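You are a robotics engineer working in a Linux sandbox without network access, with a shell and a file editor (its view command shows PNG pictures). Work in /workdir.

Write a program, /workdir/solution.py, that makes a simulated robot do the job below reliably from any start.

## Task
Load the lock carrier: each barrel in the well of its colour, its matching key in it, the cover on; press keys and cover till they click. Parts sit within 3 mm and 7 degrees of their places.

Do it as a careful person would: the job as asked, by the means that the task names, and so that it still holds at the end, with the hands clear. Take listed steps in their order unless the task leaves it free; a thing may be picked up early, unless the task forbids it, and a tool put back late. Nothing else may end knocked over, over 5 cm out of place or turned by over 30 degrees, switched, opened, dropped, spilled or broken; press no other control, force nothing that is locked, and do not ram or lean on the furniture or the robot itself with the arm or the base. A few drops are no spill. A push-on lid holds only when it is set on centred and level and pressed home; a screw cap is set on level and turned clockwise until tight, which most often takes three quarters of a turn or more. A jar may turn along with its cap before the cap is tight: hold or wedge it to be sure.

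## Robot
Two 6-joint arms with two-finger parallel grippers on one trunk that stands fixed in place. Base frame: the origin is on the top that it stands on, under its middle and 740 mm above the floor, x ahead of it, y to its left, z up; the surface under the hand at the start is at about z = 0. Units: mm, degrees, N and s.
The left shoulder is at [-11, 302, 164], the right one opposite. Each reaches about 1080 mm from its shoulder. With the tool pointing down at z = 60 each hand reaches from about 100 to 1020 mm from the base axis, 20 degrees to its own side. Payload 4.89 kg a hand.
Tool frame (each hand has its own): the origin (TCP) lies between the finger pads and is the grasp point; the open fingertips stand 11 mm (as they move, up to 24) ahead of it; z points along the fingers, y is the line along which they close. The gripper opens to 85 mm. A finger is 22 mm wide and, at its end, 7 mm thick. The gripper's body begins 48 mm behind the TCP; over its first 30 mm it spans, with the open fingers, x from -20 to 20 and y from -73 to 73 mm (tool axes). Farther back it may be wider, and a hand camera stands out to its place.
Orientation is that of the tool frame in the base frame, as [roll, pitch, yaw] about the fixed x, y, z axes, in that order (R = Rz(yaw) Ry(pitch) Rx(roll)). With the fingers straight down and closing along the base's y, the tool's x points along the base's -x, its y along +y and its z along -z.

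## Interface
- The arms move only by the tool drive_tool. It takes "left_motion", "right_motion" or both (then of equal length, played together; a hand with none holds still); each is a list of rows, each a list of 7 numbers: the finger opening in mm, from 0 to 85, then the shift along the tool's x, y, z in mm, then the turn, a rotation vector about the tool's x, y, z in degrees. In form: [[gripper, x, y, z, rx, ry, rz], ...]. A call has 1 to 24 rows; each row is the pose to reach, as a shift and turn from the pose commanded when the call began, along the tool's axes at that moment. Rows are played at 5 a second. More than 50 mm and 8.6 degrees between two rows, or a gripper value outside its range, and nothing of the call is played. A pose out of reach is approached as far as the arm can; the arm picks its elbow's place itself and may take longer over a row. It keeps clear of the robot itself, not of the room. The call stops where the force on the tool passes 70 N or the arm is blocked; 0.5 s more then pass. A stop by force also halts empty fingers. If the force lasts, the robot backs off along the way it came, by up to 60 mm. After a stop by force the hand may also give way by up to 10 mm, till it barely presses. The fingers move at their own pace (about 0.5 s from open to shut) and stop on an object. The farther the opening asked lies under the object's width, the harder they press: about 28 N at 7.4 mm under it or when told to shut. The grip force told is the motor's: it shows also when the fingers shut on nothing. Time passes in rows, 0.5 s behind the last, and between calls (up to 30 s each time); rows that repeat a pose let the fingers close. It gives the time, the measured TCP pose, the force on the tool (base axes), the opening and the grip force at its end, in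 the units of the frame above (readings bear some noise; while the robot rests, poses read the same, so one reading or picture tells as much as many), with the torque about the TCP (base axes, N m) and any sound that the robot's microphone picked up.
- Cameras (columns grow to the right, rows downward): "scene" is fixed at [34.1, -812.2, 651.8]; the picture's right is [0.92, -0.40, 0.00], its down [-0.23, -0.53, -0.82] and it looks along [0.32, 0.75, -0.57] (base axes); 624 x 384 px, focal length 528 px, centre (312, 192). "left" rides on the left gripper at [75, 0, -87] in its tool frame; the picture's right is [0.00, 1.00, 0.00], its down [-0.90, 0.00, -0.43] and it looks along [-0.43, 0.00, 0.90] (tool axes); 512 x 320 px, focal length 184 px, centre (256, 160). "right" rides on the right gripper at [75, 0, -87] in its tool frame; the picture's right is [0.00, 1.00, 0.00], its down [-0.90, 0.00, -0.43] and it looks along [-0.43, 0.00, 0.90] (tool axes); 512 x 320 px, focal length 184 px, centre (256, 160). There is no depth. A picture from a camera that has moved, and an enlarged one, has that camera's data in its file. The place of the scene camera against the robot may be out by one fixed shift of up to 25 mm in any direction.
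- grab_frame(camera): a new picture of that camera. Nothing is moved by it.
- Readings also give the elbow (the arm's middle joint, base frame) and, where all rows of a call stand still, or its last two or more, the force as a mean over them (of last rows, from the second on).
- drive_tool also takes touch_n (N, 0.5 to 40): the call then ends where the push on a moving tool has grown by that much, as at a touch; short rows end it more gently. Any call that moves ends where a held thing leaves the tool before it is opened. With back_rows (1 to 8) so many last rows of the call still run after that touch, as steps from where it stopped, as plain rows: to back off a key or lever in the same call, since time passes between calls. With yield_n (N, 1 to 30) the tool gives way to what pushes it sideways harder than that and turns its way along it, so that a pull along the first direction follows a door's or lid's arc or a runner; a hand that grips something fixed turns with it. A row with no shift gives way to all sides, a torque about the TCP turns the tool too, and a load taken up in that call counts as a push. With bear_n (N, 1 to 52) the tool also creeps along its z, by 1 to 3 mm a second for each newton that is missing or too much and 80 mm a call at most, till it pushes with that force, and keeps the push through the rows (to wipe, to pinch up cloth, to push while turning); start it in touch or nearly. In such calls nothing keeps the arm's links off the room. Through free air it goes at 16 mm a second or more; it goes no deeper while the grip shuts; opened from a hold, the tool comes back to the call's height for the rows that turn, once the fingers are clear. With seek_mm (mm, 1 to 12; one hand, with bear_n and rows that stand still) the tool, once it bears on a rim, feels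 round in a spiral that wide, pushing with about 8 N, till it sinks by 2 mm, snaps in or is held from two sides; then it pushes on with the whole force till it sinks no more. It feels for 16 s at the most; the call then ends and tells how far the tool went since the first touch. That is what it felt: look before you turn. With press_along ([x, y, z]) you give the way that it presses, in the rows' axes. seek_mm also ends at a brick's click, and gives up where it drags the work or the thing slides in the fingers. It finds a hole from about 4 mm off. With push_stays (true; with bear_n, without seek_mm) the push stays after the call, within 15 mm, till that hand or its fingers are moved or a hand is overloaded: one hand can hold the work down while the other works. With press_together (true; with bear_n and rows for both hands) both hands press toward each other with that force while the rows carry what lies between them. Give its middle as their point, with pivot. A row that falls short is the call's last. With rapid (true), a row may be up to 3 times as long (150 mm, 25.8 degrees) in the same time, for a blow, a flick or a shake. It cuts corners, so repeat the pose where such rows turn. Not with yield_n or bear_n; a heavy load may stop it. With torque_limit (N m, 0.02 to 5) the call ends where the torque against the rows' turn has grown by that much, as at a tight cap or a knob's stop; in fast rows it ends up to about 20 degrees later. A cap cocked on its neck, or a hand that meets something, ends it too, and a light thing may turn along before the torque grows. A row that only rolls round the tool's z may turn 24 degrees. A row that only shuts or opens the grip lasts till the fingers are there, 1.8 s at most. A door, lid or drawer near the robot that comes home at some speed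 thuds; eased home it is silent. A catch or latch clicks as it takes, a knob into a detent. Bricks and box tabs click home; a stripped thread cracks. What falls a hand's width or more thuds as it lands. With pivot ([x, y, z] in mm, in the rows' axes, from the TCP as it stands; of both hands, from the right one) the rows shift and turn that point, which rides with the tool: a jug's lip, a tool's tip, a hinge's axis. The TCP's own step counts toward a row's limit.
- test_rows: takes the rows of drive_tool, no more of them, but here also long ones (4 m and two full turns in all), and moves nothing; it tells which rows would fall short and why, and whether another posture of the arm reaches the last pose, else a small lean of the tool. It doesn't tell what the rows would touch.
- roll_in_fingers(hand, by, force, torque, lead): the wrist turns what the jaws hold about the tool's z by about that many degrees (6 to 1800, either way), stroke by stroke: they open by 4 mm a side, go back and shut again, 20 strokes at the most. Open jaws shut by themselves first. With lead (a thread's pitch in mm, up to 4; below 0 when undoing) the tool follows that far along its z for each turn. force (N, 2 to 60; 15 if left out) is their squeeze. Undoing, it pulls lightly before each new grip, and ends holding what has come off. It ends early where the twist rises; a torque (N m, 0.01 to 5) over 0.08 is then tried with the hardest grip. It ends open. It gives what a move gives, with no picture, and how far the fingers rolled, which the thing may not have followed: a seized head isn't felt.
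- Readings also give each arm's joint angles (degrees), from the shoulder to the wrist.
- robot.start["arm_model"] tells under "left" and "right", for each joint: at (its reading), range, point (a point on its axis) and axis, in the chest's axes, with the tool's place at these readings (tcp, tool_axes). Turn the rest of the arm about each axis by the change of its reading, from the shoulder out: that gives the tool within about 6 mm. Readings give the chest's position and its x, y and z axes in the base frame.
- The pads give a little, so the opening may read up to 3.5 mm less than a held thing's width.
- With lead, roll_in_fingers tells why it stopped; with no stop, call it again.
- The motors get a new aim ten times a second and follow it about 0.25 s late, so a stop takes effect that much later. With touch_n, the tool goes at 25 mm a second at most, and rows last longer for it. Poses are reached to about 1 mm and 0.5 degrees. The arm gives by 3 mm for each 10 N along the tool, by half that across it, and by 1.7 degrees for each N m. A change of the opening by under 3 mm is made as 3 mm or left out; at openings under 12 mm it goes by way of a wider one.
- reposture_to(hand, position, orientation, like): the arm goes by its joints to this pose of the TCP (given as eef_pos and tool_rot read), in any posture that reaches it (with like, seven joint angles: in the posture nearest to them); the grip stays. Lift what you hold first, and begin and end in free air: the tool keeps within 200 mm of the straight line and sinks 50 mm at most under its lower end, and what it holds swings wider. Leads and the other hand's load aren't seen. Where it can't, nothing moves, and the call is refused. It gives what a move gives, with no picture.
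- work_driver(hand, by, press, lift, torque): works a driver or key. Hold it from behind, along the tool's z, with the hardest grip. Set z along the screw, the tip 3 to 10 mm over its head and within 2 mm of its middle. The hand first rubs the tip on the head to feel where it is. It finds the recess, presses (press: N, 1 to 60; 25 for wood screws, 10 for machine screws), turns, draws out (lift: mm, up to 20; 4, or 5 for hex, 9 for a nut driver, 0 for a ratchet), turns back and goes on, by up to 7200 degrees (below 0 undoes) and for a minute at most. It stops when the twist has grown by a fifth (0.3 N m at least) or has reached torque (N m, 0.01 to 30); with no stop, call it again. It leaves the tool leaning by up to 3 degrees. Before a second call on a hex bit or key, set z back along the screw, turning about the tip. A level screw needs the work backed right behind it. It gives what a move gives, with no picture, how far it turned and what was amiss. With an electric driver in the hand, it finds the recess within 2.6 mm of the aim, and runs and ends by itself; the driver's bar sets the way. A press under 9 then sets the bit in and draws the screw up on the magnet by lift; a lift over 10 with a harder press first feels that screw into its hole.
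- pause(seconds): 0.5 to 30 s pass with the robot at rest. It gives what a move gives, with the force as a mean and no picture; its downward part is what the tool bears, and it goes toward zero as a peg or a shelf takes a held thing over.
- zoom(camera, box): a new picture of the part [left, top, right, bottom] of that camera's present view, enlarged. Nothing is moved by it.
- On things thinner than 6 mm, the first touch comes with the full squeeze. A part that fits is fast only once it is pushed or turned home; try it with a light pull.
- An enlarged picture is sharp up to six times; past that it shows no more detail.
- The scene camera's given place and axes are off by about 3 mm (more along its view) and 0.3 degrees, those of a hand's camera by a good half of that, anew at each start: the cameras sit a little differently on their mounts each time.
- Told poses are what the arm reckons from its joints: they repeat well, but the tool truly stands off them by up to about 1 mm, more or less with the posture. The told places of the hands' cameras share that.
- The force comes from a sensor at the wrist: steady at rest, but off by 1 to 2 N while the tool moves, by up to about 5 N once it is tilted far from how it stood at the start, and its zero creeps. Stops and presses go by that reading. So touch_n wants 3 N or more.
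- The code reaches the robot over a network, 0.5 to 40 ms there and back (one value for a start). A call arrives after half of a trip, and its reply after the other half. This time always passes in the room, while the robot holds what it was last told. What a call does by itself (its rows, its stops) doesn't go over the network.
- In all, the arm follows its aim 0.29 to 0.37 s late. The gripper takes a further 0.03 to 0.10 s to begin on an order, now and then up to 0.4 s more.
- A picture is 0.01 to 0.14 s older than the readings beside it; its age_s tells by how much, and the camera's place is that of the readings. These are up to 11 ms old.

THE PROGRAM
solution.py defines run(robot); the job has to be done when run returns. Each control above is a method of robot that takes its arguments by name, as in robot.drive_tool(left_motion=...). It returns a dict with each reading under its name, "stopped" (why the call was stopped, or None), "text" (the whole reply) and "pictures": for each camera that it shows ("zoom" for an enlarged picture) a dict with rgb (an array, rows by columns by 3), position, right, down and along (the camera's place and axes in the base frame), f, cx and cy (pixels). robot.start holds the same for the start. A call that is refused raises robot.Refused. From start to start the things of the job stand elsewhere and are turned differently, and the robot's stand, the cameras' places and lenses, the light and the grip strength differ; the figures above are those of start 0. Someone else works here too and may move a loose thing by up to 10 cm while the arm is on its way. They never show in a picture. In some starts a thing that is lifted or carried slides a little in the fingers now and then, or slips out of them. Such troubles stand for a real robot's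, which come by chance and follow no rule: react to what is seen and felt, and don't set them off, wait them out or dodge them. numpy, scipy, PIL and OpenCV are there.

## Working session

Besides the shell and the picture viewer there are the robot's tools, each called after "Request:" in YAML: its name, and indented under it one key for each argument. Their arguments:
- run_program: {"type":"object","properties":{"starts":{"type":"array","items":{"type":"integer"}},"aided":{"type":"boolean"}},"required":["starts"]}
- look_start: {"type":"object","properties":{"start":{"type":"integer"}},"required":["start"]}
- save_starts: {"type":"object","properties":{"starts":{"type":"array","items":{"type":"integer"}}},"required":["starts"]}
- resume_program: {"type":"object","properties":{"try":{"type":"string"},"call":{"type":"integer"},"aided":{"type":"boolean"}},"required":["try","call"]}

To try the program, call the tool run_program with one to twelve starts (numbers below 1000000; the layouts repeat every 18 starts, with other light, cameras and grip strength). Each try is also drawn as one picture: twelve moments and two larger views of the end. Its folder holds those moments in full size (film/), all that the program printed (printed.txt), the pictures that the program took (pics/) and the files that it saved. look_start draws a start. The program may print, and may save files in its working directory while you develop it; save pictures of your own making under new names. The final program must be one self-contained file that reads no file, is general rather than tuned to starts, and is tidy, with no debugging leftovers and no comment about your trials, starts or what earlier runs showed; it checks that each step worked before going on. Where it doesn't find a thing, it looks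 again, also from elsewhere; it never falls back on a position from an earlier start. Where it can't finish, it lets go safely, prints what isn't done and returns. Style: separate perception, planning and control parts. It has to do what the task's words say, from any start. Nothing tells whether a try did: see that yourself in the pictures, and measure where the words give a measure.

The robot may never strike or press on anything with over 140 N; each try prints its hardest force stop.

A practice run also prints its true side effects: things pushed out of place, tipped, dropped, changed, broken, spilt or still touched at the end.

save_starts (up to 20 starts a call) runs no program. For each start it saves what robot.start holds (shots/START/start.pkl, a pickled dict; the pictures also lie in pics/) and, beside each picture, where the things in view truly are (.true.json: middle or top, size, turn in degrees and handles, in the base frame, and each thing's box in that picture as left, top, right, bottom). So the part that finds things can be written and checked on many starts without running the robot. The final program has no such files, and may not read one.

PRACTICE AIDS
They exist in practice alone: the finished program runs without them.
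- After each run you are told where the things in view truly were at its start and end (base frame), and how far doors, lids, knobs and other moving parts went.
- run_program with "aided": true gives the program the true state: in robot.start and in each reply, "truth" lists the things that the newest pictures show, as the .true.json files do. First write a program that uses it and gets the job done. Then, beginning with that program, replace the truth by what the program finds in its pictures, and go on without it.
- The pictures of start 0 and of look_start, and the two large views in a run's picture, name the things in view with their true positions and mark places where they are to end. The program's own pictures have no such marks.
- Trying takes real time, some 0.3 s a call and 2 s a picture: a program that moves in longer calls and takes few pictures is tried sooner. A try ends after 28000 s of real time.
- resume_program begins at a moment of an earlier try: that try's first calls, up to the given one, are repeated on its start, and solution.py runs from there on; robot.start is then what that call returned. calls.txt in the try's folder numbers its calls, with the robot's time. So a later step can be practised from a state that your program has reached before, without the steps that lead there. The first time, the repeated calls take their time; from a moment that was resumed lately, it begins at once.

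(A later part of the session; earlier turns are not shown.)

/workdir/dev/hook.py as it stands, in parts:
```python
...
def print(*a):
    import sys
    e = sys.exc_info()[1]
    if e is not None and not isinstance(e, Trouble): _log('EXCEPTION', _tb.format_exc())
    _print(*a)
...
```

Request:
run_program:
  starts: [324,325,326,327,328,329,330,331,332,333,334,335]
  aided: false

```text
start 324: the program ran to its end; ended at 721 s after 422 calls; force stops 0; side effects: none; picture: runs/037_start324/film.png
truly, at the start (base frame, mm): lock carrier middle [277.0, -73.0, 17.0], turned 134.0 degrees; red lock barrel middle [220.0, 118.0, 30.0], turned 54.0 degrees; blue lock barrel middle [216.0, 170.0, 30.0], turned 55.0 degrees; green lock barrel middle [350.0, 87.0, 30.0], turned -159.0 degrees; yellow lock barrel middle [255.0, 223.0, 30.0], turned -153.0 degrees; purple lock barrel middle [272.0, 154.0, 30.0], turned -153.0 degrees; white lock barrel middle [435.0, 149.0, 30.0], turned 45.0 degrees; red door key middle [308.0, -250.0, 32.0], turned -77.0 degrees; blue door key middle [253.0, -263.0, 32.0], turned -77.0 degrees; yellow door key middle [318.0, -293.0, 32.0], turned -77.0 degrees; purple door key middle [199.0, -275.0, 32.0], turned -77.0 degrees; white door key middle [263.0, -306.0, 32.0], turned -77.0 degrees; clear carrier cover middle [422.0, 253.0, 37.0], turned 15.0 degrees; heavy stapler lever middle [811.0, 150.0, 370.0], turned to -0.0 degrees (shut 0.0, open 72.0); comb binder lever middle [820.0, -580.0, 382.0], turned to -0.0 degrees (shut 0.0, open 72.0); lock carrier leaflet middle [606.0, -113.0, 133.0], turned -89.0 degrees
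truly, at the end (base frame, mm): lock carrier middle [276.0, -72.0, 17.0], turned 134.0 degrees; red lock barrel middle [338.0, -136.0, 37.0], turned 135.0 degrees; blue lock barrel middle [314.0, -111.0, 37.0], turned 134.0 degrees; green lock barrel middle [288.0, -85.0, 37.0], turned 133.0 degrees; yellow lock barrel middle [263.0, -58.0, 37.0], turned 135.0 degrees; purple lock barrel middle [238.0, -33.0, 37.0], turned 134.0 degrees; white lock barrel middle [213.0, -7.0, 37.0], turned 134.0 degrees; red door key middle [333.0, -142.0, 59.0], turned -46.0 degrees; blue door key middle [308.0, -116.0, 59.0], turned -46.0 degrees; green door key middle [282.0, -90.0, 59.0], turned -46.0 degrees; yellow door key middle [257.0, -64.0, 59.0], turned -46.0 degrees; purple door key middle [232.0, -39.0, 59.0], turned -46.0 degrees; white door key middle [207.0, -12.0, 59.0], turned -46.0 degrees; clear carrier cover middle [276.0, -72.0, 63.0], turned -46.0 degrees
truly, parts that move: heavy stapler lever turns from 0 (shut) to 72 (open) degrees: -0 at the start, -0 to -0 on the way, -0 at the end; comb binder lever turns from 0 (shut) to 72 (open) degrees: -0 at the start, -0 to -0 on the way, -0 at the end
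The carrier is loaded.

start 325: the program ran to its end; ended at 781 s after 434 calls; force stops 0; side effects: none; picture: runs/037_start325/film.png
truly, at the start (base frame, mm): lock carrier middle [171.0, -115.0, 17.0], turned 1.0 degrees; red lock barrel middle [290.0, 44.0, 21.0], turned 33.0 degrees; blue lock barrel middle [138.0, 185.0, 30.0], turned -91.0 degrees; green lock barrel middle [193.0, 192.0, 30.0], turned -64.0 degrees; yellow lock barrel middle [347.0, 51.0, 21.0], turned -63.0 degrees; purple lock barrel middle [308.0, 159.0, 30.0], turned -81.0 degrees; white lock barrel middle [362.0, 147.0, 30.0], turned 15.0 degrees; red door key middle [275.0, -229.0, 32.0], turned -71.0 degrees; blue door key middle [222.0, -247.0, 32.0], turned -71.0 degrees; yellow door key middle [289.0, -270.0, 32.0], turned -71.0 degrees; white door key middle [236.0, -288.0, 32.0], turned -71.0 degrees; clear carrier cover middle [318.0, 297.0, 37.0], turned 27.0 degrees; heavy stapler lever middle [761.0, 150.0, 370.0], turned to -0.0 degrees (shut 0.0, open 72.0); staple strip middle [790.0, 49.0, 148.0], turned 90.0 degrees; staple strip middle [790.0, 29.0, 148.0], turned 90.0 degrees; lock carrier leaflet middle [541.0, -177.0, 133.0], turned -83.0 degrees
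truly, at the end (base frame, mm): lock carrier middle [171.0, -115.0, 17.0], turned 1.0 degrees; red lock barrel middle [80.0, -118.0, 37.0], turned 2.0 degrees; blue lock barrel middle [116.0, -117.0, 37.0], turned 2.0 degrees; green lock barrel middle [153.0, -116.0, 37.0], turned 1.0 degrees; yellow lock barrel middle [189.0, -116.0, 37.0], turned 0.0 degrees; purple lock barrel middle [224.0, -115.0, 37.0], turned 0.0 degrees; white lock barrel middle [260.0, -114.0, 37.0], turned 1.0 degrees; blue door key middle [116.0, -109.0, 59.0], turned 1.0 degrees; green door key middle [153.0, -108.0, 59.0], turned 1.0 degrees; yellow door key middle [189.0, -108.0, 59.0], turned 1.0 degrees; purple door key middle [224.0, -107.0, 59.0], turned 1.0 degrees; white door key middle [260.0, -106.0, 59.0], turned 0.0 degrees; clear carrier cover middle [171.0, -115.0, 63.0], turned 1.0 degrees
truly, parts that move: heavy stapler lever turns from 0 (shut) to 72 (open) degrees: -0 at the start, -0 to -0 on the way, -0 at the end; seal press lever turns from 0 (shut) to 72 (open) degrees: -0 at the start, -0 to -0 on the way, -0 at the end
The carrier is loaded.

start 326: the program ran to its end; ended at 806 s after 432 calls; force stops 0; side effects: none; picture: runs/037_start326/film.png
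truly, at the start (base frame, mm): lock carrier middle [243.0, -145.0, 17.0], turned 169.0 degrees; red lock barrel middle [348.0, 160.0, 30.0], turned 39.0 degrees; blue lock barrel middle [227.0, 159.0, 30.0], turned 109.0 degrees; green lock barrel middle [371.0, -8.0, 21.0], turned 177.0 degrees; yellow lock barrel middle [468.0, 163.0, 16.0], turned -83.0 degrees; purple lock barrel middle [221.0, 79.0, 30.0], turned 34.0 degrees; white lock barrel middle [435.0, 23.0, 21.0], turned -22.0 degrees; red door key middle [326.0, -339.0, 32.0], turned -89.0 degrees; blue door key middle [270.0, -340.0, 32.0], turned -89.0 degrees; green door key middle [214.0, -385.0, 32.0], turned -89.0 degrees; yellow door key middle [326.0, -383.0, 32.0], turned -89.0 degrees; purple door key middle [214.0, -341.0, 32.0], turned -89.0 degrees; white door key middle [270.0, -384.0, 32.0], turned -89.0 degrees; clear carrier cover middle [310.0, 227.0, 56.0], turned 5.0 degrees; lock carrier leaflet middle [587.0, -94.0, 133.0], turned -95.0 degrees; barrel board middle [316.0, 169.0, 5.0], turned -85.0 degrees
truly, at the end (base frame, mm): lock carrier middle [243.0, -145.0, 17.0], turned 169.0 degrees; red lock barrel middle [331.0, -162.0, 37.0], turned 170.0 degrees; blue lock barrel middle [296.0, -155.0, 37.0], turned 169.0 degrees; green lock barrel middle [261.0, -148.0, 37.0], turned 170.0 degrees; yellow lock barrel middle [225.0, -141.0, 37.0], turned 169.0 degrees; purple lock barrel middle [190.0, -135.0, 37.0], turned 170.0 degrees; white lock barrel middle [155.0, -128.0, 37.0], turned 170.0 degrees; red door key middle [330.0, -170.0, 59.0], turned -11.0 degrees; blue door key middle [295.0, -163.0, 59.0], turned -11.0 degrees; green door key middle [259.0, -156.0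, 59.0], turned -11.0 degrees; yellow door key middle [224.0, -149.0, 59.0], turned -11.0 degrees; purple door key middle [188.0, -143.0, 59.0], turned -11.0 degrees; white door key middle [153.0, -135.0, 59.0], turned -10.0 degrees; clear carrier cover middle [243.0, -145.0, 63.0], turned -10.0 degrees
The carrier is loaded.

start 327: the program ran to its end; ended at 702 s after 422 calls; force stops 0; side effects: none; picture: runs/037_start327/film.png
truly, at the start (base frame, mm): lock carrier middle [233.0, -111.0, 17.0], turned -81.0 degrees; red lock barrel middle [406.0, -3.0, 21.0], turned 11.0 degrees; blue lock barrel middle [377.0, 134.0, 30.0], turned 109.0 degrees; green lock barrel middle [412.0, 66.0, 30.0], turned -56.0 degrees; yellow lock barrel middle [254.0, 136.0, 30.0], turned 16.0 degrees; purple lock barrel middle [309.0, 115.0, 30.0], turned 142.0 degrees; white lock barrel middle [333.0, 3.0, 21.0], turned -48.0 degrees; red door key middle [339.0, -305.0, 32.0], turned -79.0 degrees; blue door key middle [284.0, -316.0, 32.0], turned -79.0 degrees; green door key middle [237.0, -370.0, 32.0], turned -79.0 degrees; yellow door key middle [347.0, -349.0, 32.0], turned -79.0 degrees; white door key middle [292.0, -359.0, 32.0], turned -79.0 degrees; clear carrier cover middle [193.0, 215.0, 37.0], turned -14.0 degrees; lock carrier leaflet middle [591.0, -87.0, 133.0], turned -87.0 degrees; heavy stapler lever middle [811.0, 100.0, 370.0], turned to -0.0 degrees (shut 0.0, open 72.0); key board middle [288.0, -338.0, 15.0], turned -79.0 degrees
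truly, at the end (base frame, mm): lock carrier middle [233.0, -111.0, 17.0], turned -81.0 degrees; red lock barrel middle [218.0, -22.0, 37.0], turned -80.0 degrees; blue lock barrel middle [224.0, -57.0, 37.0], turned -80.0 degrees; green lock barrel middle [230.0, -94.0, 37.0], turned -80.0 degrees; yellow lock barrel middle [235.0, -129.0, 37.0], turned -82.0 degrees; purple lock barrel middle [241.0, -164.0, 37.0], turned -81.0 degrees; white lock barrel middle [247.0, -200.0, 37.0], turned -81.0 degrees; red door key middle [226.0, -21.0, 59.0], turned -81.0 degrees; blue door key middle [231.0, -56.0, 59.0], turned -81.0 degrees; green door key middle [238.0, -92.0, 59.0], turned -81.0 degrees; yellow door key middle [243.0, -127.0, 59.0], turned -81.0 degrees; purple door key middle [249.0, -163.0, 59.0], turned -80.0 degrees; white door key middle [255.0, -199.0, 59.0], turned -81.0 degrees; clear carrier cover middle [233.0, -111.0, 63.0], turned 99.0 degrees
truly, parts that move: heavy stapler lever turns from 0 (shut) to 72 (open) degrees: -0 at the start, -0 to -0 on the way, -0 at the end
The carrier is loaded.

start 328: the program ran to its end; ended at 824 s after 478 calls; force stops 0; side effects: none; picture: runs/037_start328/film.png
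truly, at the start (base frame, mm): lock carrier middle [335.0, -123.0, 17.0], turned 40.0 degrees; red lock barrel middle [340.0, 27.0, 21.0], turned -140.0 degrees; blue lock barrel middle [205.0, 167.0, 30.0], turned 146.0 degrees; green lock barrel middle [189.0, 55.0, 30.0], turned -142.0 degrees; yellow lock barrel middle [439.0, 51.0, 7.0], turned -11.0 degrees; purple lock barrel middle [236.0, 37.0, 30.0], turned 174.0 degrees; white lock barrel middle [390.0, 136.0, 30.0], turned -78.0 degrees; red door key middle [383.0, -321.0, 32.0], turned -89.0 degrees; blue door key middle [327.0, -322.0, 32.0], turned -89.0 degrees; green door key middle [271.0, -367.0, 32.0], turned -89.0 degrees; yellow door key middle [383.0, -365.0, 32.0], turned -89.0 degrees; purple door key middle [271.0, -323.0, 32.0], turned -89.0 degrees; white door key middle [327.0, -366.0, 32.0], turned -89.0 degrees; clear carrier cover middle [364.0, 227.0, 37.0], turned -3.0 degrees; heavy stapler lever middle [811.0, 100.0, 370.0], turned to -0.0 degrees (shut 0.0, open 72.0); lock carrier leaflet middle [600.0, -137.0, 133.0], turned -94.0 degrees
truly, at the end (base frame, mm): lock carrier middle [335.0, -123.0, 17.0], turned 40.0 degrees; red lock barrel middle [267.0, -181.0, 37.0], turned 40.0 degrees; blue lock barrel middle [295.0, -158.0, 37.0], turned 40.0 degrees; green lock barrel middle [322.0, -135.0, 37.0], turned 40.0 degrees; yellow lock barrel middle [349.0, -111.0, 37.0], turned 39.0 degrees; purple lock barrel middle [377.0, -88.0, 37.0], turned 40.0 degrees; white lock barrel middle [404.0, -65.0, 37.0], turned 41.0 degrees; red door key middle [262.0, -175.0, 59.0], turned -140.0 degrees; blue door key middle [289.0, -152.0, 59.0], turned -140.0 degrees; green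 door key middle [317.0, -129.0, 59.0], turned -140.0 degrees; yellow door key middle [344.0, -105.0, 59.0], turned -140.0 degrees; purple door key middle [372.0, -82.0, 59.0], turned -140.0 degrees; white door key middle [399.0, -59.0, 59.0], turned -140.0 degrees; clear carrier cover middle [335.0, -123.0, 63.0], turned -140.0 degrees
truly, parts that move: heavy stapler lever turns from 0 (shut) to 72 (open) degrees: -0 at the start, -0 to -0 on the way, -0 at the end
yellow barrel: the left arm stopped in row 9 (left hand): the held thing left the tool; the commanded pose is now the measured one
The carrier is loaded.

start 329: the program ran to its end; ended at 874 s after 480 calls; force stops 0; side effects: none; picture: runs/037_start329/film.png
truly, at the start (base frame, mm): lock carrier middle [276.0, 36.0, 17.0], turned -164.0 degrees; red lock barrel middle [322.0, 222.0, 30.0], turned 136.0 degrees; blue lock barrel middle [265.0, 114.0, 7.0], turned 11.0 degrees; green lock barrel middle [162.0, 229.0, 30.0], turned 99.0 degrees; yellow lock barrel middle [229.0, 225.0, 30.0], turned 58.0 degrees; purple lock barrel middle [122.0, 158.0, 7.0], turned -101.0 degrees; white lock barrel middle [380.0, 211.0, 30.0], turned 158.0 degrees; red door key middle [308.0, -235.0, 32.0], turned -88.0 degrees; blue door key middle [252.0, -237.0, 32.0], turned -88.0 degrees; green door key middle [198.0, -283.0, 32.0], turned -88.0 degrees; yellow door key middle [310.0, -279.0, 32.0], turned -88.0 degrees; purple door key middle [196.0, -239.0, 32.0], turned -88.0 degrees; white door key middle [254.0, -281.0, 32.0], turned -88.0 degrees; clear carrier cover middle [382.0, 311.0, 37.0], turned 169.0 degrees; heavy stapler lever middle [761.0, 200.0, 370.0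], turned to -0.0 degrees (shut 0.0, open 72.0); staple strip middle [780.0, 200.0, 240.0], turned 90.0 degrees
truly, at the end (base frame, mm): lock carrier middle [276.0, 36.0, 17.0], turned -164.0 degrees; red lock barrel middle [363.0, 60.0, 37.0], turned -163.0 degrees; blue lock barrel middle [329.0, 50.0, 37.0], turned -164.0 degrees; green lock barrel middle [294.0, 40.0, 37.0], turned -165.0 degrees; yellow lock barrel middle [259.0, 31.0, 37.0], turned -163.0 degrees; purple lock barrel middle [225.0, 22.0, 37.0], turned -165.0 degrees; white lock barrel middle [190.0, 12.0, 37.0], turned -165.0 degrees; red door key middle [366.0, 52.0, 59.0], turned 16.0 degrees; blue door key middle [331.0, 42.0, 59.0], turned 15.0 degrees; green door key middle [296.0, 33.0, 59.0], turned 16.0 degrees; yellow door key middle [261.0, 24.0, 59.0], turned 15.0 degrees; purple door key middle [227.0, 14.0, 59.0], turned 16.0 degrees; white door key middle [192.0, 4.0, 59.0], turned -165.0 degrees; clear carrier cover middle [276.0, 36.0, 63.0], turned 15.0 degrees
truly, parts that move: heavy stapler lever turns from 0 (shut) to 72 (open) degrees: -0 at the start, -0 to -0 on the way, -0 at the end; seal press lever turns from 0 (shut) to 72 (open) degrees: -0 at the start, -0 to -0 on the way, -0 at the end
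purple barrel: the left arm finds no way
The carrier is loaded.

start 330: the program ran to its end; ended at 910 s after 493 calls; force stops 0; side effects: none; picture: runs/037_start330/film.png
truly, at the start (base frame, mm): lock carrier middle [258.0, -127.0, 17.0], turned -170.0 degrees; blue lock barrel middle [437.0, 94.0, 30.0], turned -130.0 degrees; green lock barrel middle [395.0, 138.0, 30.0], turned 113.0 degrees; yellow lock barrel middle [283.0, 84.0, 30.0], turned -164.0 degrees; purple lock barrel middle [381.0, -7.0, 21.0], turned -145.0 degrees; white lock barrel middle [234.0, 122.0, 30.0], turned 58.0 degrees; red door key middle [349.0, -321.0, 32.0], turned -90.0 degrees; blue door key middle [293.0, -321.0, 32.0], turned -90.0 degrees; green door key middle [237.0, -365.0, 32.0], turned -90.0 degrees; yellow door key middle [349.0, -365.0, 32.0], turned -90.0 degrees; purple door key middle [237.0, -321.0, 32.0], turned -90.0 degrees; white door key middle [293.0, -365.0, 32.0], turned -90.0 degrees; clear carrier cover middle [264.0, 226.0, 37.0], turned 16.0 degrees; lock carrier leaflet middle [613.0, -68.0, 133.0], turned -90.0 degrees; staple strip middle [840.0, -1.0, 148.0], turned 90.0 degrees; staple strip middle [840.0, -21.0, 148.0], turned 90.0 degrees
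truly, at the end (base frame, mm): lock carrier middle [258.0, -127.0, 17.0], turned -170.0 degrees; red lock barrel middle [347.0, -113.0, 37.0], turned -169.0 degrees; blue lock barrel middle [311.0, -119.0, 37.0], turned -170.0 degrees; green lock barrel middle [276.0, -125.0, 37.0], turned -171.0 degrees; yellow lock barrel middle [241.0, -131.0, 37.0], turned -170.0 degrees; purple lock barrel middle [205.0, -137.0, 37.0], turned -170.0 degrees; white lock barrel middle [170.0, -143.0, 37.0], turned -170.0 degrees; red door key middle [348.0, -121.0, 59.0], turned 10.0 degrees; blue door key middle [313.0, -127.0, 59.0], turned 10.0 degrees; green door key middle [277.0, -133.0, 59.0], turned 9.0 degrees; yellow door key middle [242.0, -139.0, 59.0], turned -169.0 degrees; purple door key middle [206.0, -144.0, 59.0], turned -170.0 degrees; white door key middle [171.0, -151.0, 59.0], turned -170.0 degrees; clear carrier cover middle [258.0, -127.0, 63.0], turned 10.0 degrees
green key: the left arm finds no way
green key: the left arm finds no way
The carrier is loaded.

start 331: the program ran to its end; ended at 924 s after 498 calls; force stops 0; side effects: none; picture: runs/037_start331/film.png
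truly, at the start (base frame, mm): lock carrier middle [289.0, -143.0, 17.0], turned 169.0 degrees; red lock barrel middle [200.0, 58.0, 30.0], turned 128.0 degrees; blue lock barrel middle [459.0, 27.0, 7.0], turned 71.0 degrees; green lock barrel middle [270.0, 94.0, 30.0], turned -117.0 degrees; yellow lock barrel middle [364.0, -8.0, 21.0], turned 8.0 degrees; purple lock barrel middle [410.0, 99.0, 30.0], turned -1.0 degrees; white lock barrel middle [276.0, 15.0, 7.0], turned 7.0 degrees; red door key middle [383.0, -279.0, 32.0], turned -68.0 degrees; blue door key middle [331.0, -300.0, 32.0], turned -68.0 degrees; green door key middle [295.0, -361.0, 32.0], turned -68.0 degrees; yellow door key middle [399.0, -320.0, 32.0], turned -68.0 degrees; purple door key middle [279.0, -320.0, 32.0], turned -68.0 degrees; white door key middle [347.0, -341.0, 32.0], turned -68.0 degrees; clear carrier cover middle [328.0, 196.0, 37.0], turned -12.0 degrees; lock carrier leaflet middle [588.0, -170.0, 133.0], turned -91.0 degrees; barrel board middle [306.0, 139.0, 5.0], turned -91.0 degrees
truly, at the end (base frame, mm): lock carrier middle [289.0, -143.0, 17.0], turned 169.0 degrees; red lock barrel middle [378.0, -160.0, 37.0], turned 169.0 degrees; blue lock barrel middle [343.0, -154.0, 37.0], turned 169.0 degrees; green lock barrel middle [307.0, -146.0, 37.0], turned 168.0 degrees; yellow lock barrel middle [272.0, -140.0, 37.0], turned 170.0 degrees; purple lock barrel middle [237.0, -132.0, 37.0], turned 169.0 degrees; white lock barrel middle [202.0, -125.0, 37.0], turned 169.0 degrees; red door key middle [376.0, -168.0, 59.0], turned -11.0 degrees; green door key middle [306.0, -154.0, 59.0], turned -11.0 degrees; yellow door key middle [270.0, -147.0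, 59.0], turned -11.0 degrees; purple door key middle [235.0, -140.0, 59.0], turned -12.0 degrees; white door key middle [200.0, -133.0, 59.0], turned -11.0 degrees; clear carrier cover middle [289.0, -143.0, 63.0], turned -12.0 degrees
truly, parts that move: heavy stapler lever turns from 0 (shut) to 72 (open) degrees: -0 at the start, -0 to -0 on the way, -0 at the end
The carrier is loaded.

start 332: the program ran to its end; ended at 947 s after 493 calls; force stops 0; side effects: none; picture: runs/037_start332/film.png
truly, at the start (base frame, mm): lock carrier middle [268.0, -16.0, 17.0], turned 26.0 degrees; red lock barrel middle [219.0, 273.0, 30.0], turned 116.0 degrees; blue lock barrel middle [280.0, 123.0, 21.0], turned 137.0 degrees; green lock barrel middle [264.0, 222.0, 30.0], turned 81.0 degrees; yellow lock barrel middle [119.0, 269.0, 7.0], turned -123.0 degrees; purple lock barrel middle [148.0, 133.0, 21.0], turned -142.0 degrees; white lock barrel middle [377.0, 172.0, 30.0], turned 94.0 degrees; red door key middle [332.0, -168.0, 32.0], turned -81.0 degrees; blue door key middle [277.0, -177.0, 32.0], turned -81.0 degrees; green door key middle [229.0, -229.0, 32.0], turned -81.0 degrees; yellow door key middle [339.0, -211.0, 32.0], turned -81.0 degrees; purple door key middle [222.0, -186.0, 32.0], turned -81.0 degrees; white door key middle [284.0, -220.0, 32.0], turned -81.0 degrees; clear carrier cover middle [384.0, 321.0, 37.0], turned -178.0 degrees; lock carrier leaflet middle [513.0, -14.0, 133.0], turned -90.0 degrees; staple strip middle [790.0, 99.0, 148.0], turned 90.0 degrees
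truly, at the end (base frame, mm): lock carrier middle [268.0, -15.0, 17.0], turned 26.0 degrees; red lock barrel middle [187.0, -55.0, 37.0], turned 23.0 degrees; blue lock barrel middle [219.0, -39.0, 37.0], turned 26.0 degrees; green lock barrel middle [252.0, -23.0, 37.0], turned 26.0 degrees; yellow lock barrel middle [284.0, -8.0, 37.0], turned 26.0 degrees; purple lock barrel middle [316.0, 9.0, 37.0], turned 26.0 degrees; white lock barrel middle [349.0, 25.0, 37.0], turned 26.0 degrees; red door key middle [184.0, -48.0, 59.0], turned 25.0 degrees; blue door key middle [216.0, -32.0, 59.0], turned 26.0 degrees; green door key middle [248.0, -16.0, 59.0], turned 26.0 degrees; yellow door key middle [281.0, 0.0, 59.0], turned 26.0 degrees; purple door key middle [313.0, 16.0, 59.0], turned 26.0 degrees; white door key middle [345.0, 32.0, 59.0], turned 26.0 degrees; clear carrier cover middle [268.0, -15.0, 63.0], turned 26.0 degrees
truly, parts that move: comb binder closing lever turns from 0 (shut) to 60 (open) degrees: -0 at the start, -0 to -0 on the way, -0 at the end; comb binder lever turns from 0 (shut) to 72 (open) degrees: -0 at the start, -0 to -0 on the way, -0 at the end; seal press lever turns from 0 (shut) to 72 (open) degrees: -0 at the start, -0 to -0 on the way, -0 at the end
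red barrel: the left arm finds no way
The carrier is loaded.

start 333: the program ran to its end; ended at 866 s after 481 calls; force stops 0; side effects: none; picture: runs/037_start333/film.png
truly, at the start (base frame, mm): lock carrier middle [233.0, -114.0, 17.0], turned 11.0 degrees; blue lock barrel middle [319.0, 142.0, 30.0], turned -179.0 degrees; green lock barrel middle [401.0, -7.0, 21.0], turned -166.0 degrees; yellow lock barrel middle [279.0, 26.0, 7.0], turned -28.0 degrees; purple lock barrel middle [278.0, 105.0, 30.0], turned 161.0 degrees; white lock barrel middle [404.0, 154.0, 30.0], turned -149.0 degrees; red door key middle [350.0, -316.0, 32.0], turned -120.0 degrees; blue door key middle [302.0, -288.0, 32.0], turned -120.0 degrees; green door key middle [231.0, -298.0, 32.0], turned -120.0 degrees; yellow door key middle [328.0, -354.0, 32.0], turned -120.0 degrees; purple door key middle [253.0, -260.0, 32.0], turned -120.0 degrees; white door key middle [280.0, -326.0, 32.0], turned -120.0 degrees; clear carrier cover middle [309.0, 234.0, 37.0], turned -9.0 degrees; lock carrier leaflet middle [583.0, -152.0, 133.0], turned -90.0 degrees; heavy stapler lever middle [811.0, 100.0, 370.0], turned to -0.0 degrees (shut 0.0, open 72.0); binding comb middle [809.0, -200.0, 150.0], turned 90.0 degrees
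truly, at the end (base frame, mm): lock carrier middle [233.0, -114.0, 17.0], turned 11.0 degrees; red lock barrel middle [145.0, -131.0, 37.0], turned 10.0 degrees; blue lock barrel middle [180.0, -124.0, 37.0], turned 11.0 degrees; green lock barrel middle [215.0, -117.0, 37.0], turned 11.0 degrees; yellow lock barrel middle [250.0, -111.0, 37.0], turned 11.0 degrees; purple lock barrel middle [286.0, -104.0, 37.0], turned 9.0 degrees; white lock barrel middle [322.0, -98.0, 37.0], turned 11.0 degrees; red door key middle [144.0, -123.0, 59.0], turned -170.0 degrees; blue door key middle [178.0, -116.0, 59.0], turned -170.0 degrees; green door key middle [214.0, -109.0, 59.0], turned -170.0 degrees; yellow door key middle [249.0, -103.0, 59.0], turned -170.0 degrees; purple door key middle [284.0, -96.0, 59.0], turned -169.0 degrees; white door key middle [320.0, -90.0, 59.0], turned -169.0 degrees; clear carrier cover middle [233.0, -114.0, 63.0], turned 11.0 degrees
truly, parts that move: heavy stapler lever turns from 0 (shut) to 72 (open) degrees: -0 at the start, -0 to -0 on the way, -0 at the end
The carrier is loaded.

start 334: the program ran to its end; ended at 675 s after 404 calls; force stops 0; side effects: none; picture: runs/037_start334/film.png
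truly, at the start (base frame, mm): lock carrier middle [281.0, -145.0, 17.0], turned -159.0 degrees; red lock barrel middle [355.0, 80.0, 30.0], turned -94.0 degrees; blue lock barrel middle [404.0, -16.0, 21.0], turned 60.0 degrees; green lock barrel middle [256.0, 68.0, 30.0], turned 175.0 degrees; yellow lock barrel middle [426.0, 106.0, 30.0], turned 144.0 degrees; purple lock barrel middle [381.0, 160.0, 30.0], turned -43.0 degrees; white lock barrel middle [193.0, 106.0, 30.0], turned -55.0 degrees; red door key middle [308.0, -297.0, 32.0], turned -84.0 degrees; blue door key middle [253.0, -303.0, 32.0], turned -84.0 degrees; green door key middle [202.0, -353.0, 32.0], turned -84.0 degrees; yellow door key middle [313.0, -341.0, 32.0], turned -84.0 degrees; white door key middle [257.0, -347.0, 32.0], turned -84.0 degrees; clear carrier cover middle [277.0, 208.0, 56.0], turned 20.0 degrees; lock carrier leaflet middle [588.0, -63.0, 133.0], turned -90.0 degrees; barrel board middle [297.0, 153.0, 5.0], turned -70.0 degrees; binding comb middle [809.0, -200.0, 150.0], turned 90.0 degrees
truly, at the end (base frame, mm): lock carrier middle [281.0, -145.0, 17.0], turned -159.0 degrees; red lock barrel middle [366.0, -112.0, 37.0], turned -159.0 degrees; blue lock barrel middle [331.0, -125.0, 37.0], turned -159.0 degrees; green lock barrel middle [298.0, -138.0, 37.0], turned -159.0 degrees; yellow lock barrel middle [264.0, -151.0, 37.0], turned -159.0 degrees; purple lock barrel middle [231.0, -164.0, 37.0], turned -159.0 degrees; white lock barrel middle [197.0, -177.0, 37.0], turned -160.0 degrees; blue door key middle [334.0, -132.0, 59.0], turned -159.0 degrees; green door key middle [301.0, -146.0, 59.0], turned -159.0 degrees; yellow door key middle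 [267.0, -159.0, 59.0], turned -159.0 degrees; purple door key middle [233.0, -172.0, 59.0], turned -159.0 degrees; white door key middle [200.0, -185.0, 59.0], turned -159.0 degrees; clear carrier cover middle [281.0, -145.0, 63.0], turned 21.0 degrees
truly, parts that move: heavy stapler lever turns from 0 (shut) to 72 (open) degrees: -0 at the start, -0 to -0 on the way, -0 at the end
The carrier is loaded.

start 335: the program ran to its end; ended at 840 s after 462 calls; force stops 0; side effects: none; picture: runs/037_start335/film.png
truly, at the start (base frame, mm): lock carrier middle [272.0, -95.0, 17.0], turned -29.0 degrees; red lock barrel middle [198.0, 158.0, 30.0], turned -159.0 degrees; blue lock barrel middle [282.0, 37.0, 21.0], turned -118.0 degrees; green lock barrel middle [154.0, 172.0, 30.0], turned -81.0 degrees; yellow lock barrel middle [363.0, 42.0, 21.0], turned -85.0 degrees; purple lock barrel middle [185.0, 109.0, 30.0], turned -98.0 degrees; white lock barrel middle [369.0, 206.0, 30.0], turned -38.0 degrees; red door key middle [321.0, -263.0, 32.0], turned -79.0 degrees; blue door key middle [266.0, -273.0, 32.0], turned -79.0 degrees; green door key middle [219.0, -327.0, 32.0], turned -79.0 degrees; yellow door key middle [329.0, -306.0, 32.0], turned -79.0 degrees; purple door key middle [211.0, -284.0, 32.0], turned -79.0 degrees; white door key middle [274.0, -316.0, 32.0], turned -79.0 degrees; clear carrier cover middle [168.0, 276.0, 37.0], turned -176.0 degrees; heavy stapler lever middle [761.0, 150.0, 370.0], turned to -0.0 degrees (shut 0.0, open 72.0); staple strip middle [780.0, 150.0, 240.0], turned 90.0 degrees
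truly, at the end (base frame, mm): lock carrier middle [272.0, -95.0, 17.0], turned -29.0 degrees; red lock barrel middle [193.0, -52.0, 37.0], turned -30.0 degrees; blue lock barrel middle [224.0, -69.0, 37.0], turned -30.0 degrees; green lock barrel middle [256.0, -87.0, 37.0], turned -29.0 degrees; yellow lock barrel middle [288.0, -104.0, 37.0], turned -29.0 degrees; purple lock barrel middle [320.0, -122.0, 37.0], turned -29.0 degrees; white lock barrel middle [351.0, -139.0, 37.0], turned -29.0 degrees; red door key middle [197.0, -45.0, 59.0], turned -29.0 degrees; blue door key middle [228.0, -62.0, 59.0], turned -29.0 degrees; green door key middle [260.0, -80.0, 59.0], turned -29.0 degrees; yellow door key middle [292.0, -97.0, 59.0], turned -29.0 degrees; purple door key middle [323.0, -115.0, 59.0], turned -29.0 degrees; white door key middle [355.0, -132.0, 59.0], turned -29.0 degrees; clear carrier cover middle [272.0, -95.0, 63.0], turned 151.0 degrees
truly, parts that move: heavy stapler lever turns from 0 (shut) to 72 (open) degrees: -0 at the start, -0 to -0 on the way, -0 at the end
The carrier is loaded.
```

```bash
cd /workdir && ls runs | tail -14 && ls runs/037_start325 runs/037_start325/film && for s in 324 325 326 327 328 329 330 331 332 333 334 335; do echo "== $s"; cat runs/037_start$s/printed.txt | cut -c1-200; ls runs/037_start$s/pics | tail -3 | tr '\n' ' '; echo; done; tail -5 runs/037_start325/calls.txt | cut -c1-300
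```

```text
036_start322
036_start323
037_start324
037_start325
037_start326
037_start327
037_start328
037_start329
037_start330
037_start331
037_start332
037_start333
037_start334
037_start335
runs/037_start325:
calls.txt
film
film.png
pics
printed.txt
solution.py

runs/037_start325/film:
00_0s.png
01_28s.png
02_57s.png
03_96s.png
04_139s.png
05_205s.png
06_257s.png
07_324s.png
08_404s.png
09_526s.png
10_649s.png
11_781s.png
== 324
The carrier is loaded.
456_zoom.png 465_zoom.json 465_zoom.png 
== 325
The carrier is loaded.
469_zoom.png 477_zoom.json 477_zoom.png 
== 326
The carrier is loaded.
466_zoom.png 478_zoom.json 478_zoom.png 
== 327
The carrier is loaded.
455_zoom.png 464_zoom.json 464_zoom.png 
== 328
yellow barrel: the left arm stopped in row 9 (left hand): the held thing left the tool; the commanded pose is now the measured one
The carrier is loaded.
514_zoom.png 523_zoom.json 523_zoom.png 
== 329
purple barrel: the left arm finds no way
The carrier is loaded.
516_zoom.png 525_zoom.json 525_zoom.png 
== 330
green key: the left arm finds no way
green key: the left arm finds no way
The carrier is loaded.
526_zoom.png 535_zoom.json 535_zoom.png 
== 331
The carrier is loaded.
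536_zoom.png 545_zoom.json 545_zoom.png 
== 332
red barrel: the left arm finds no way
The carrier is loaded.
532_zoom.png 543_zoom.json 543_zoom.png 
== 333
The carrier is loaded.
516_zoom.png 525_zoom.json 525_zoom.png 
== 334
The carrier is loaded.
436_zoom.png 445_zoom.json 445_zoom.png 
== 335
The carrier is loaded.
496_zoom.png 506_zoom.json 506_zoom.png 
430 774.4 s drive_tool
431 776.1 s drive_tool
432 776.1 s zoom
433 776.5 s test_rows
434 781.2 s drive_tool
```

View /workdir/runs/037_start325/film.png

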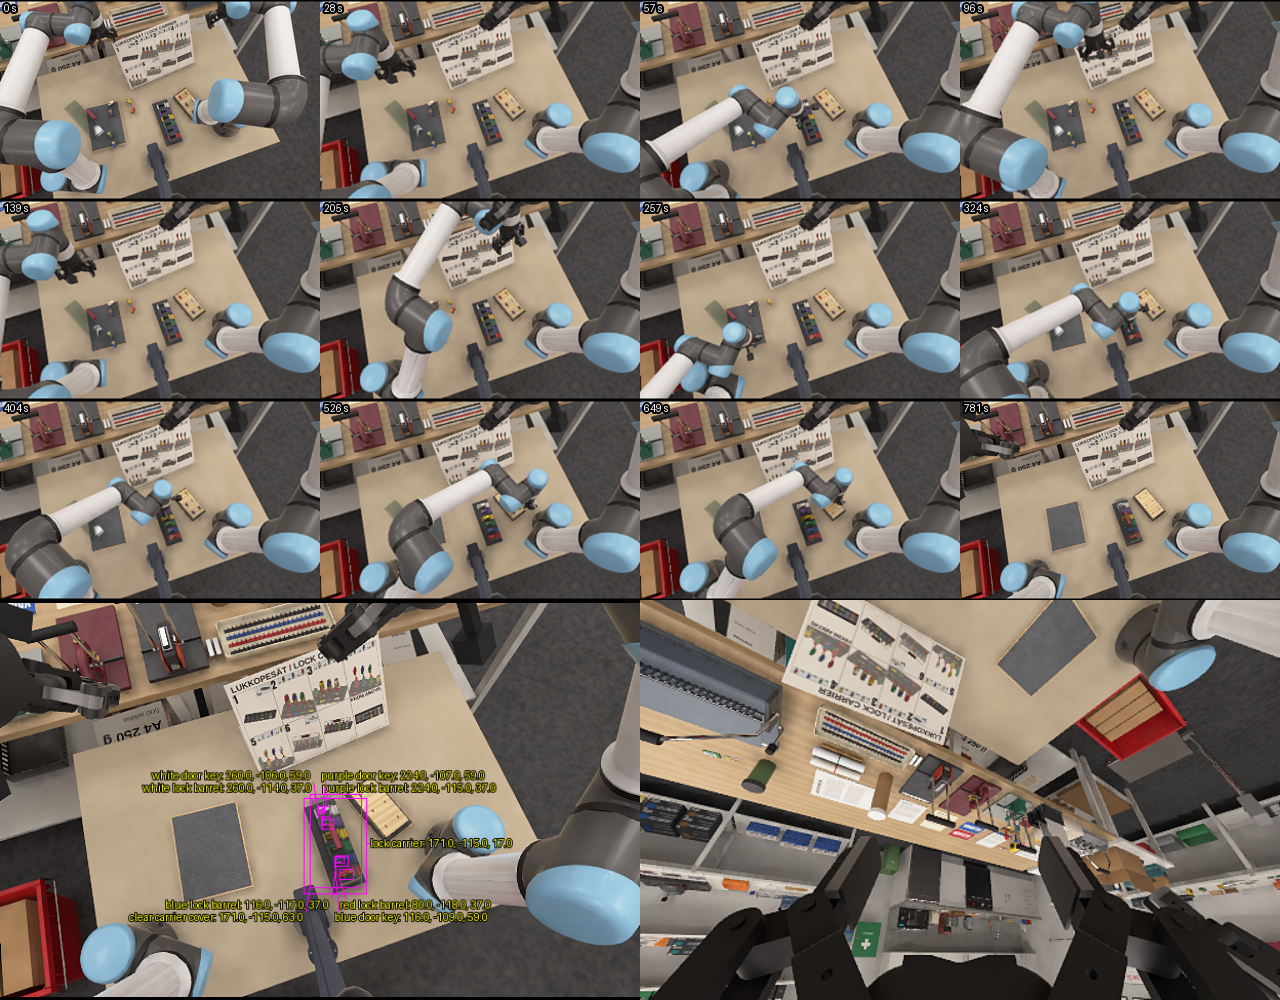

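```bash
cd /workdir && ls runs/037_start325/pics | grep png | tail -6; python - <<'E'
from PIL import Image, ImageDraw
import glob
rows=[]
for s in (325,331,334):
    fs=sorted(glob.glob(f'runs/037_start{s}/pics/*.png'))[-2:]
    ims=[]
    for f in fs:
        im=Image.open(f).convert('RGB'); print(f,im.size)
        im=im.resize((760,int(760*im.height/im.width)))
        ImageDraw.Draw(im).text((5,5),f,fill=(255,255,0))
        ims.append(im)
    rows.append(ims)
H=[max(i.height for i in r) for r in rows]
M=Image.new('RGB',(1520,sum(H)))
y=0
for r,h in zip(rows,H):
    for k,i in enumerate(r): M.paste(i,(760*k,y))
    y+=h
M.save('/tmp/endcheck.png'); print(M.size)
E
```

```text
451_zoom.png
462_zoom.png
463_zoom.png
468_zoom.png
469_zoom.png
477_zoom.png
runs/037_start325/pics/469_zoom.png (512, 320)
runs/037_start325/pics/477_zoom.png (512, 320)
runs/037_start331/pics/536_zoom.png (512, 320)
runs/037_start331/pics/545_zoom.png (512, 320)
runs/037_start334/pics/436_zoom.png (512, 320)
runs/037_start334/pics/445_zoom.png (512, 320)
(1520, 1425)
```

View /tmp/endcheck.png

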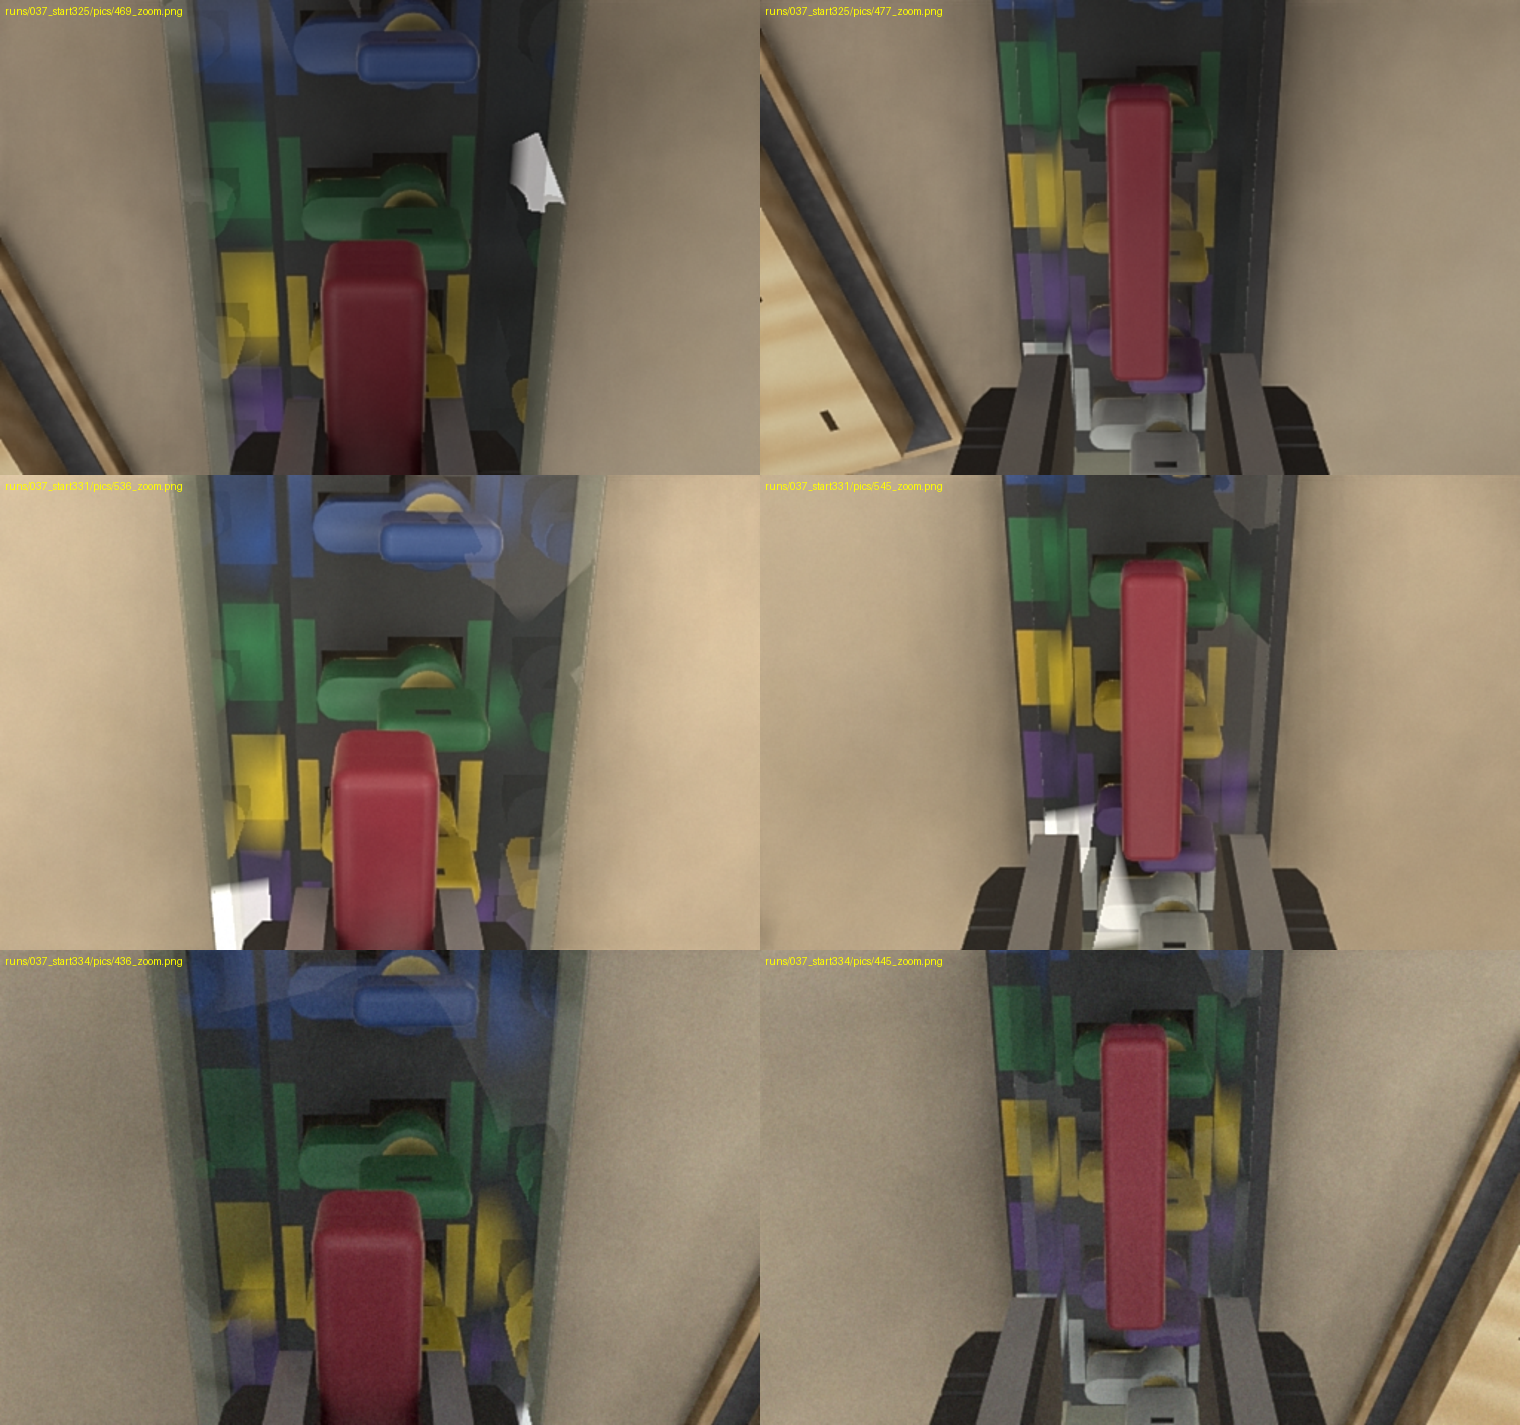

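```bash
cd /workdir && python - <<'E'
from PIL import Image, ImageDraw
import glob
W=500
rows=[]
for s in (325,334):
    fs=sorted(glob.glob(f'runs/037_start{s}/pics/*.png'))[-8:-2]
    ims=[]
    for f in fs:
        im=Image.open(f).convert('RGB')
        im=im.resize((W,int(W*im.height/im.width)))
        ImageDraw.Draw(im).text((5,5),f[5:],fill=(255,255,0))
        ims.append(im)
    rows+= [ims[:3],ims[3:]]
H=[max(i.height for i in r) for r in rows]
M=Image.new('RGB',(3*W,sum(H)))
y=0
for r,h in zip(rows,H):
    for k,i in enumerate(r): M.paste(i,(W*k,y))
    y+=h
M.save('/tmp/endcheck2.png'); print(M.size)
for s in (325,334):
    f=sorted(glob.glob(f'runs/037_start{s}/film/*.png'))[-1]; print(f,Image.open(f).size)
E
cmp solution.py runs/037_start335/solution.py && echo "solution.py is the version that was tried"; sed -n 2285,2346p solution.py
```

```text
(1500, 1248)
runs/037_start325/film/11_781s.png (640, 400)
runs/037_start334/film/11_675s.png (640, 400)
solution.py is the version that was tried
            thing.clicked, thing.pushes = False, 0
            self.worker.transfer(thing, self.crew.planner.plan)

    def free(self, thing):
        """Start afresh with a thing that had to wait: look at it anew, and make room round it if need be."""
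        for hand in self.crew.hands:
            hand.failures.clear()
        if thing.pose is not None:
            place = thing.pose[:3, 3]
            thing.forget()
            self.lookout.find(thing, place)
            if not self.scene.sits(thing, ENTERED) and self.crew.planner.plan(thing) is None:
                self.worker.make_room(thing)

    def load(self, thing, again):
        """Try to get a thing home. One that is hemmed in waits till the others of its kind have been taken."""
        for attempt in range(ATTEMPTS):
            try:
                (self.free if again and attempt == 0 else self.advance)(thing)
            except MISHAPS as mishap:
                print(f"{thing.name}: {mishap}")
                if isinstance(mishap, HemmedIn):
                    return
            if self.is_home(thing):
                thing.seated = True
                return

    def do(self):
        self.crew.rise()
        self.lookout.survey()
        for kind in (BARRELS, KEYS, COVERS):
            things = [thing for thing in self.scene.things if thing.kind is kind]
            for turn, thing in itertools.product(range(ROUNDS), things):
                if not thing.seated:
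                    self.load(thing, again=turn > 0)
            if not all(thing.seated for thing in things):
                raise Trouble(f"a {kind.name} could not be put in its place")

    def finish(self):
        """Take the hands away and tell what is not done."""
        for hand in self.crew.hands:
            with contextlib.suppress(Trouble):
                self.crew.park(hand)
        things = self.scene.things
        left = [thing.name for thing in things if not thing.seated]
        silent = [thing.name for thing in things if thing.seated and thing.kind is not BARRELS and not thing.clicked]
        if left:
            print("Not done:", ", ".join(left))
        if silent:
            print("Pressed home, but no click was heard:", ", ".join(silent))
        if not left and not silent:
            print("The carrier is loaded.")


def run(robot):
    job = Job(robot)
    try:
        job.do()
    except MISHAPS as mishap:
        print(f"Giving up: {mishap}")
    finally:
        job.finish()
```

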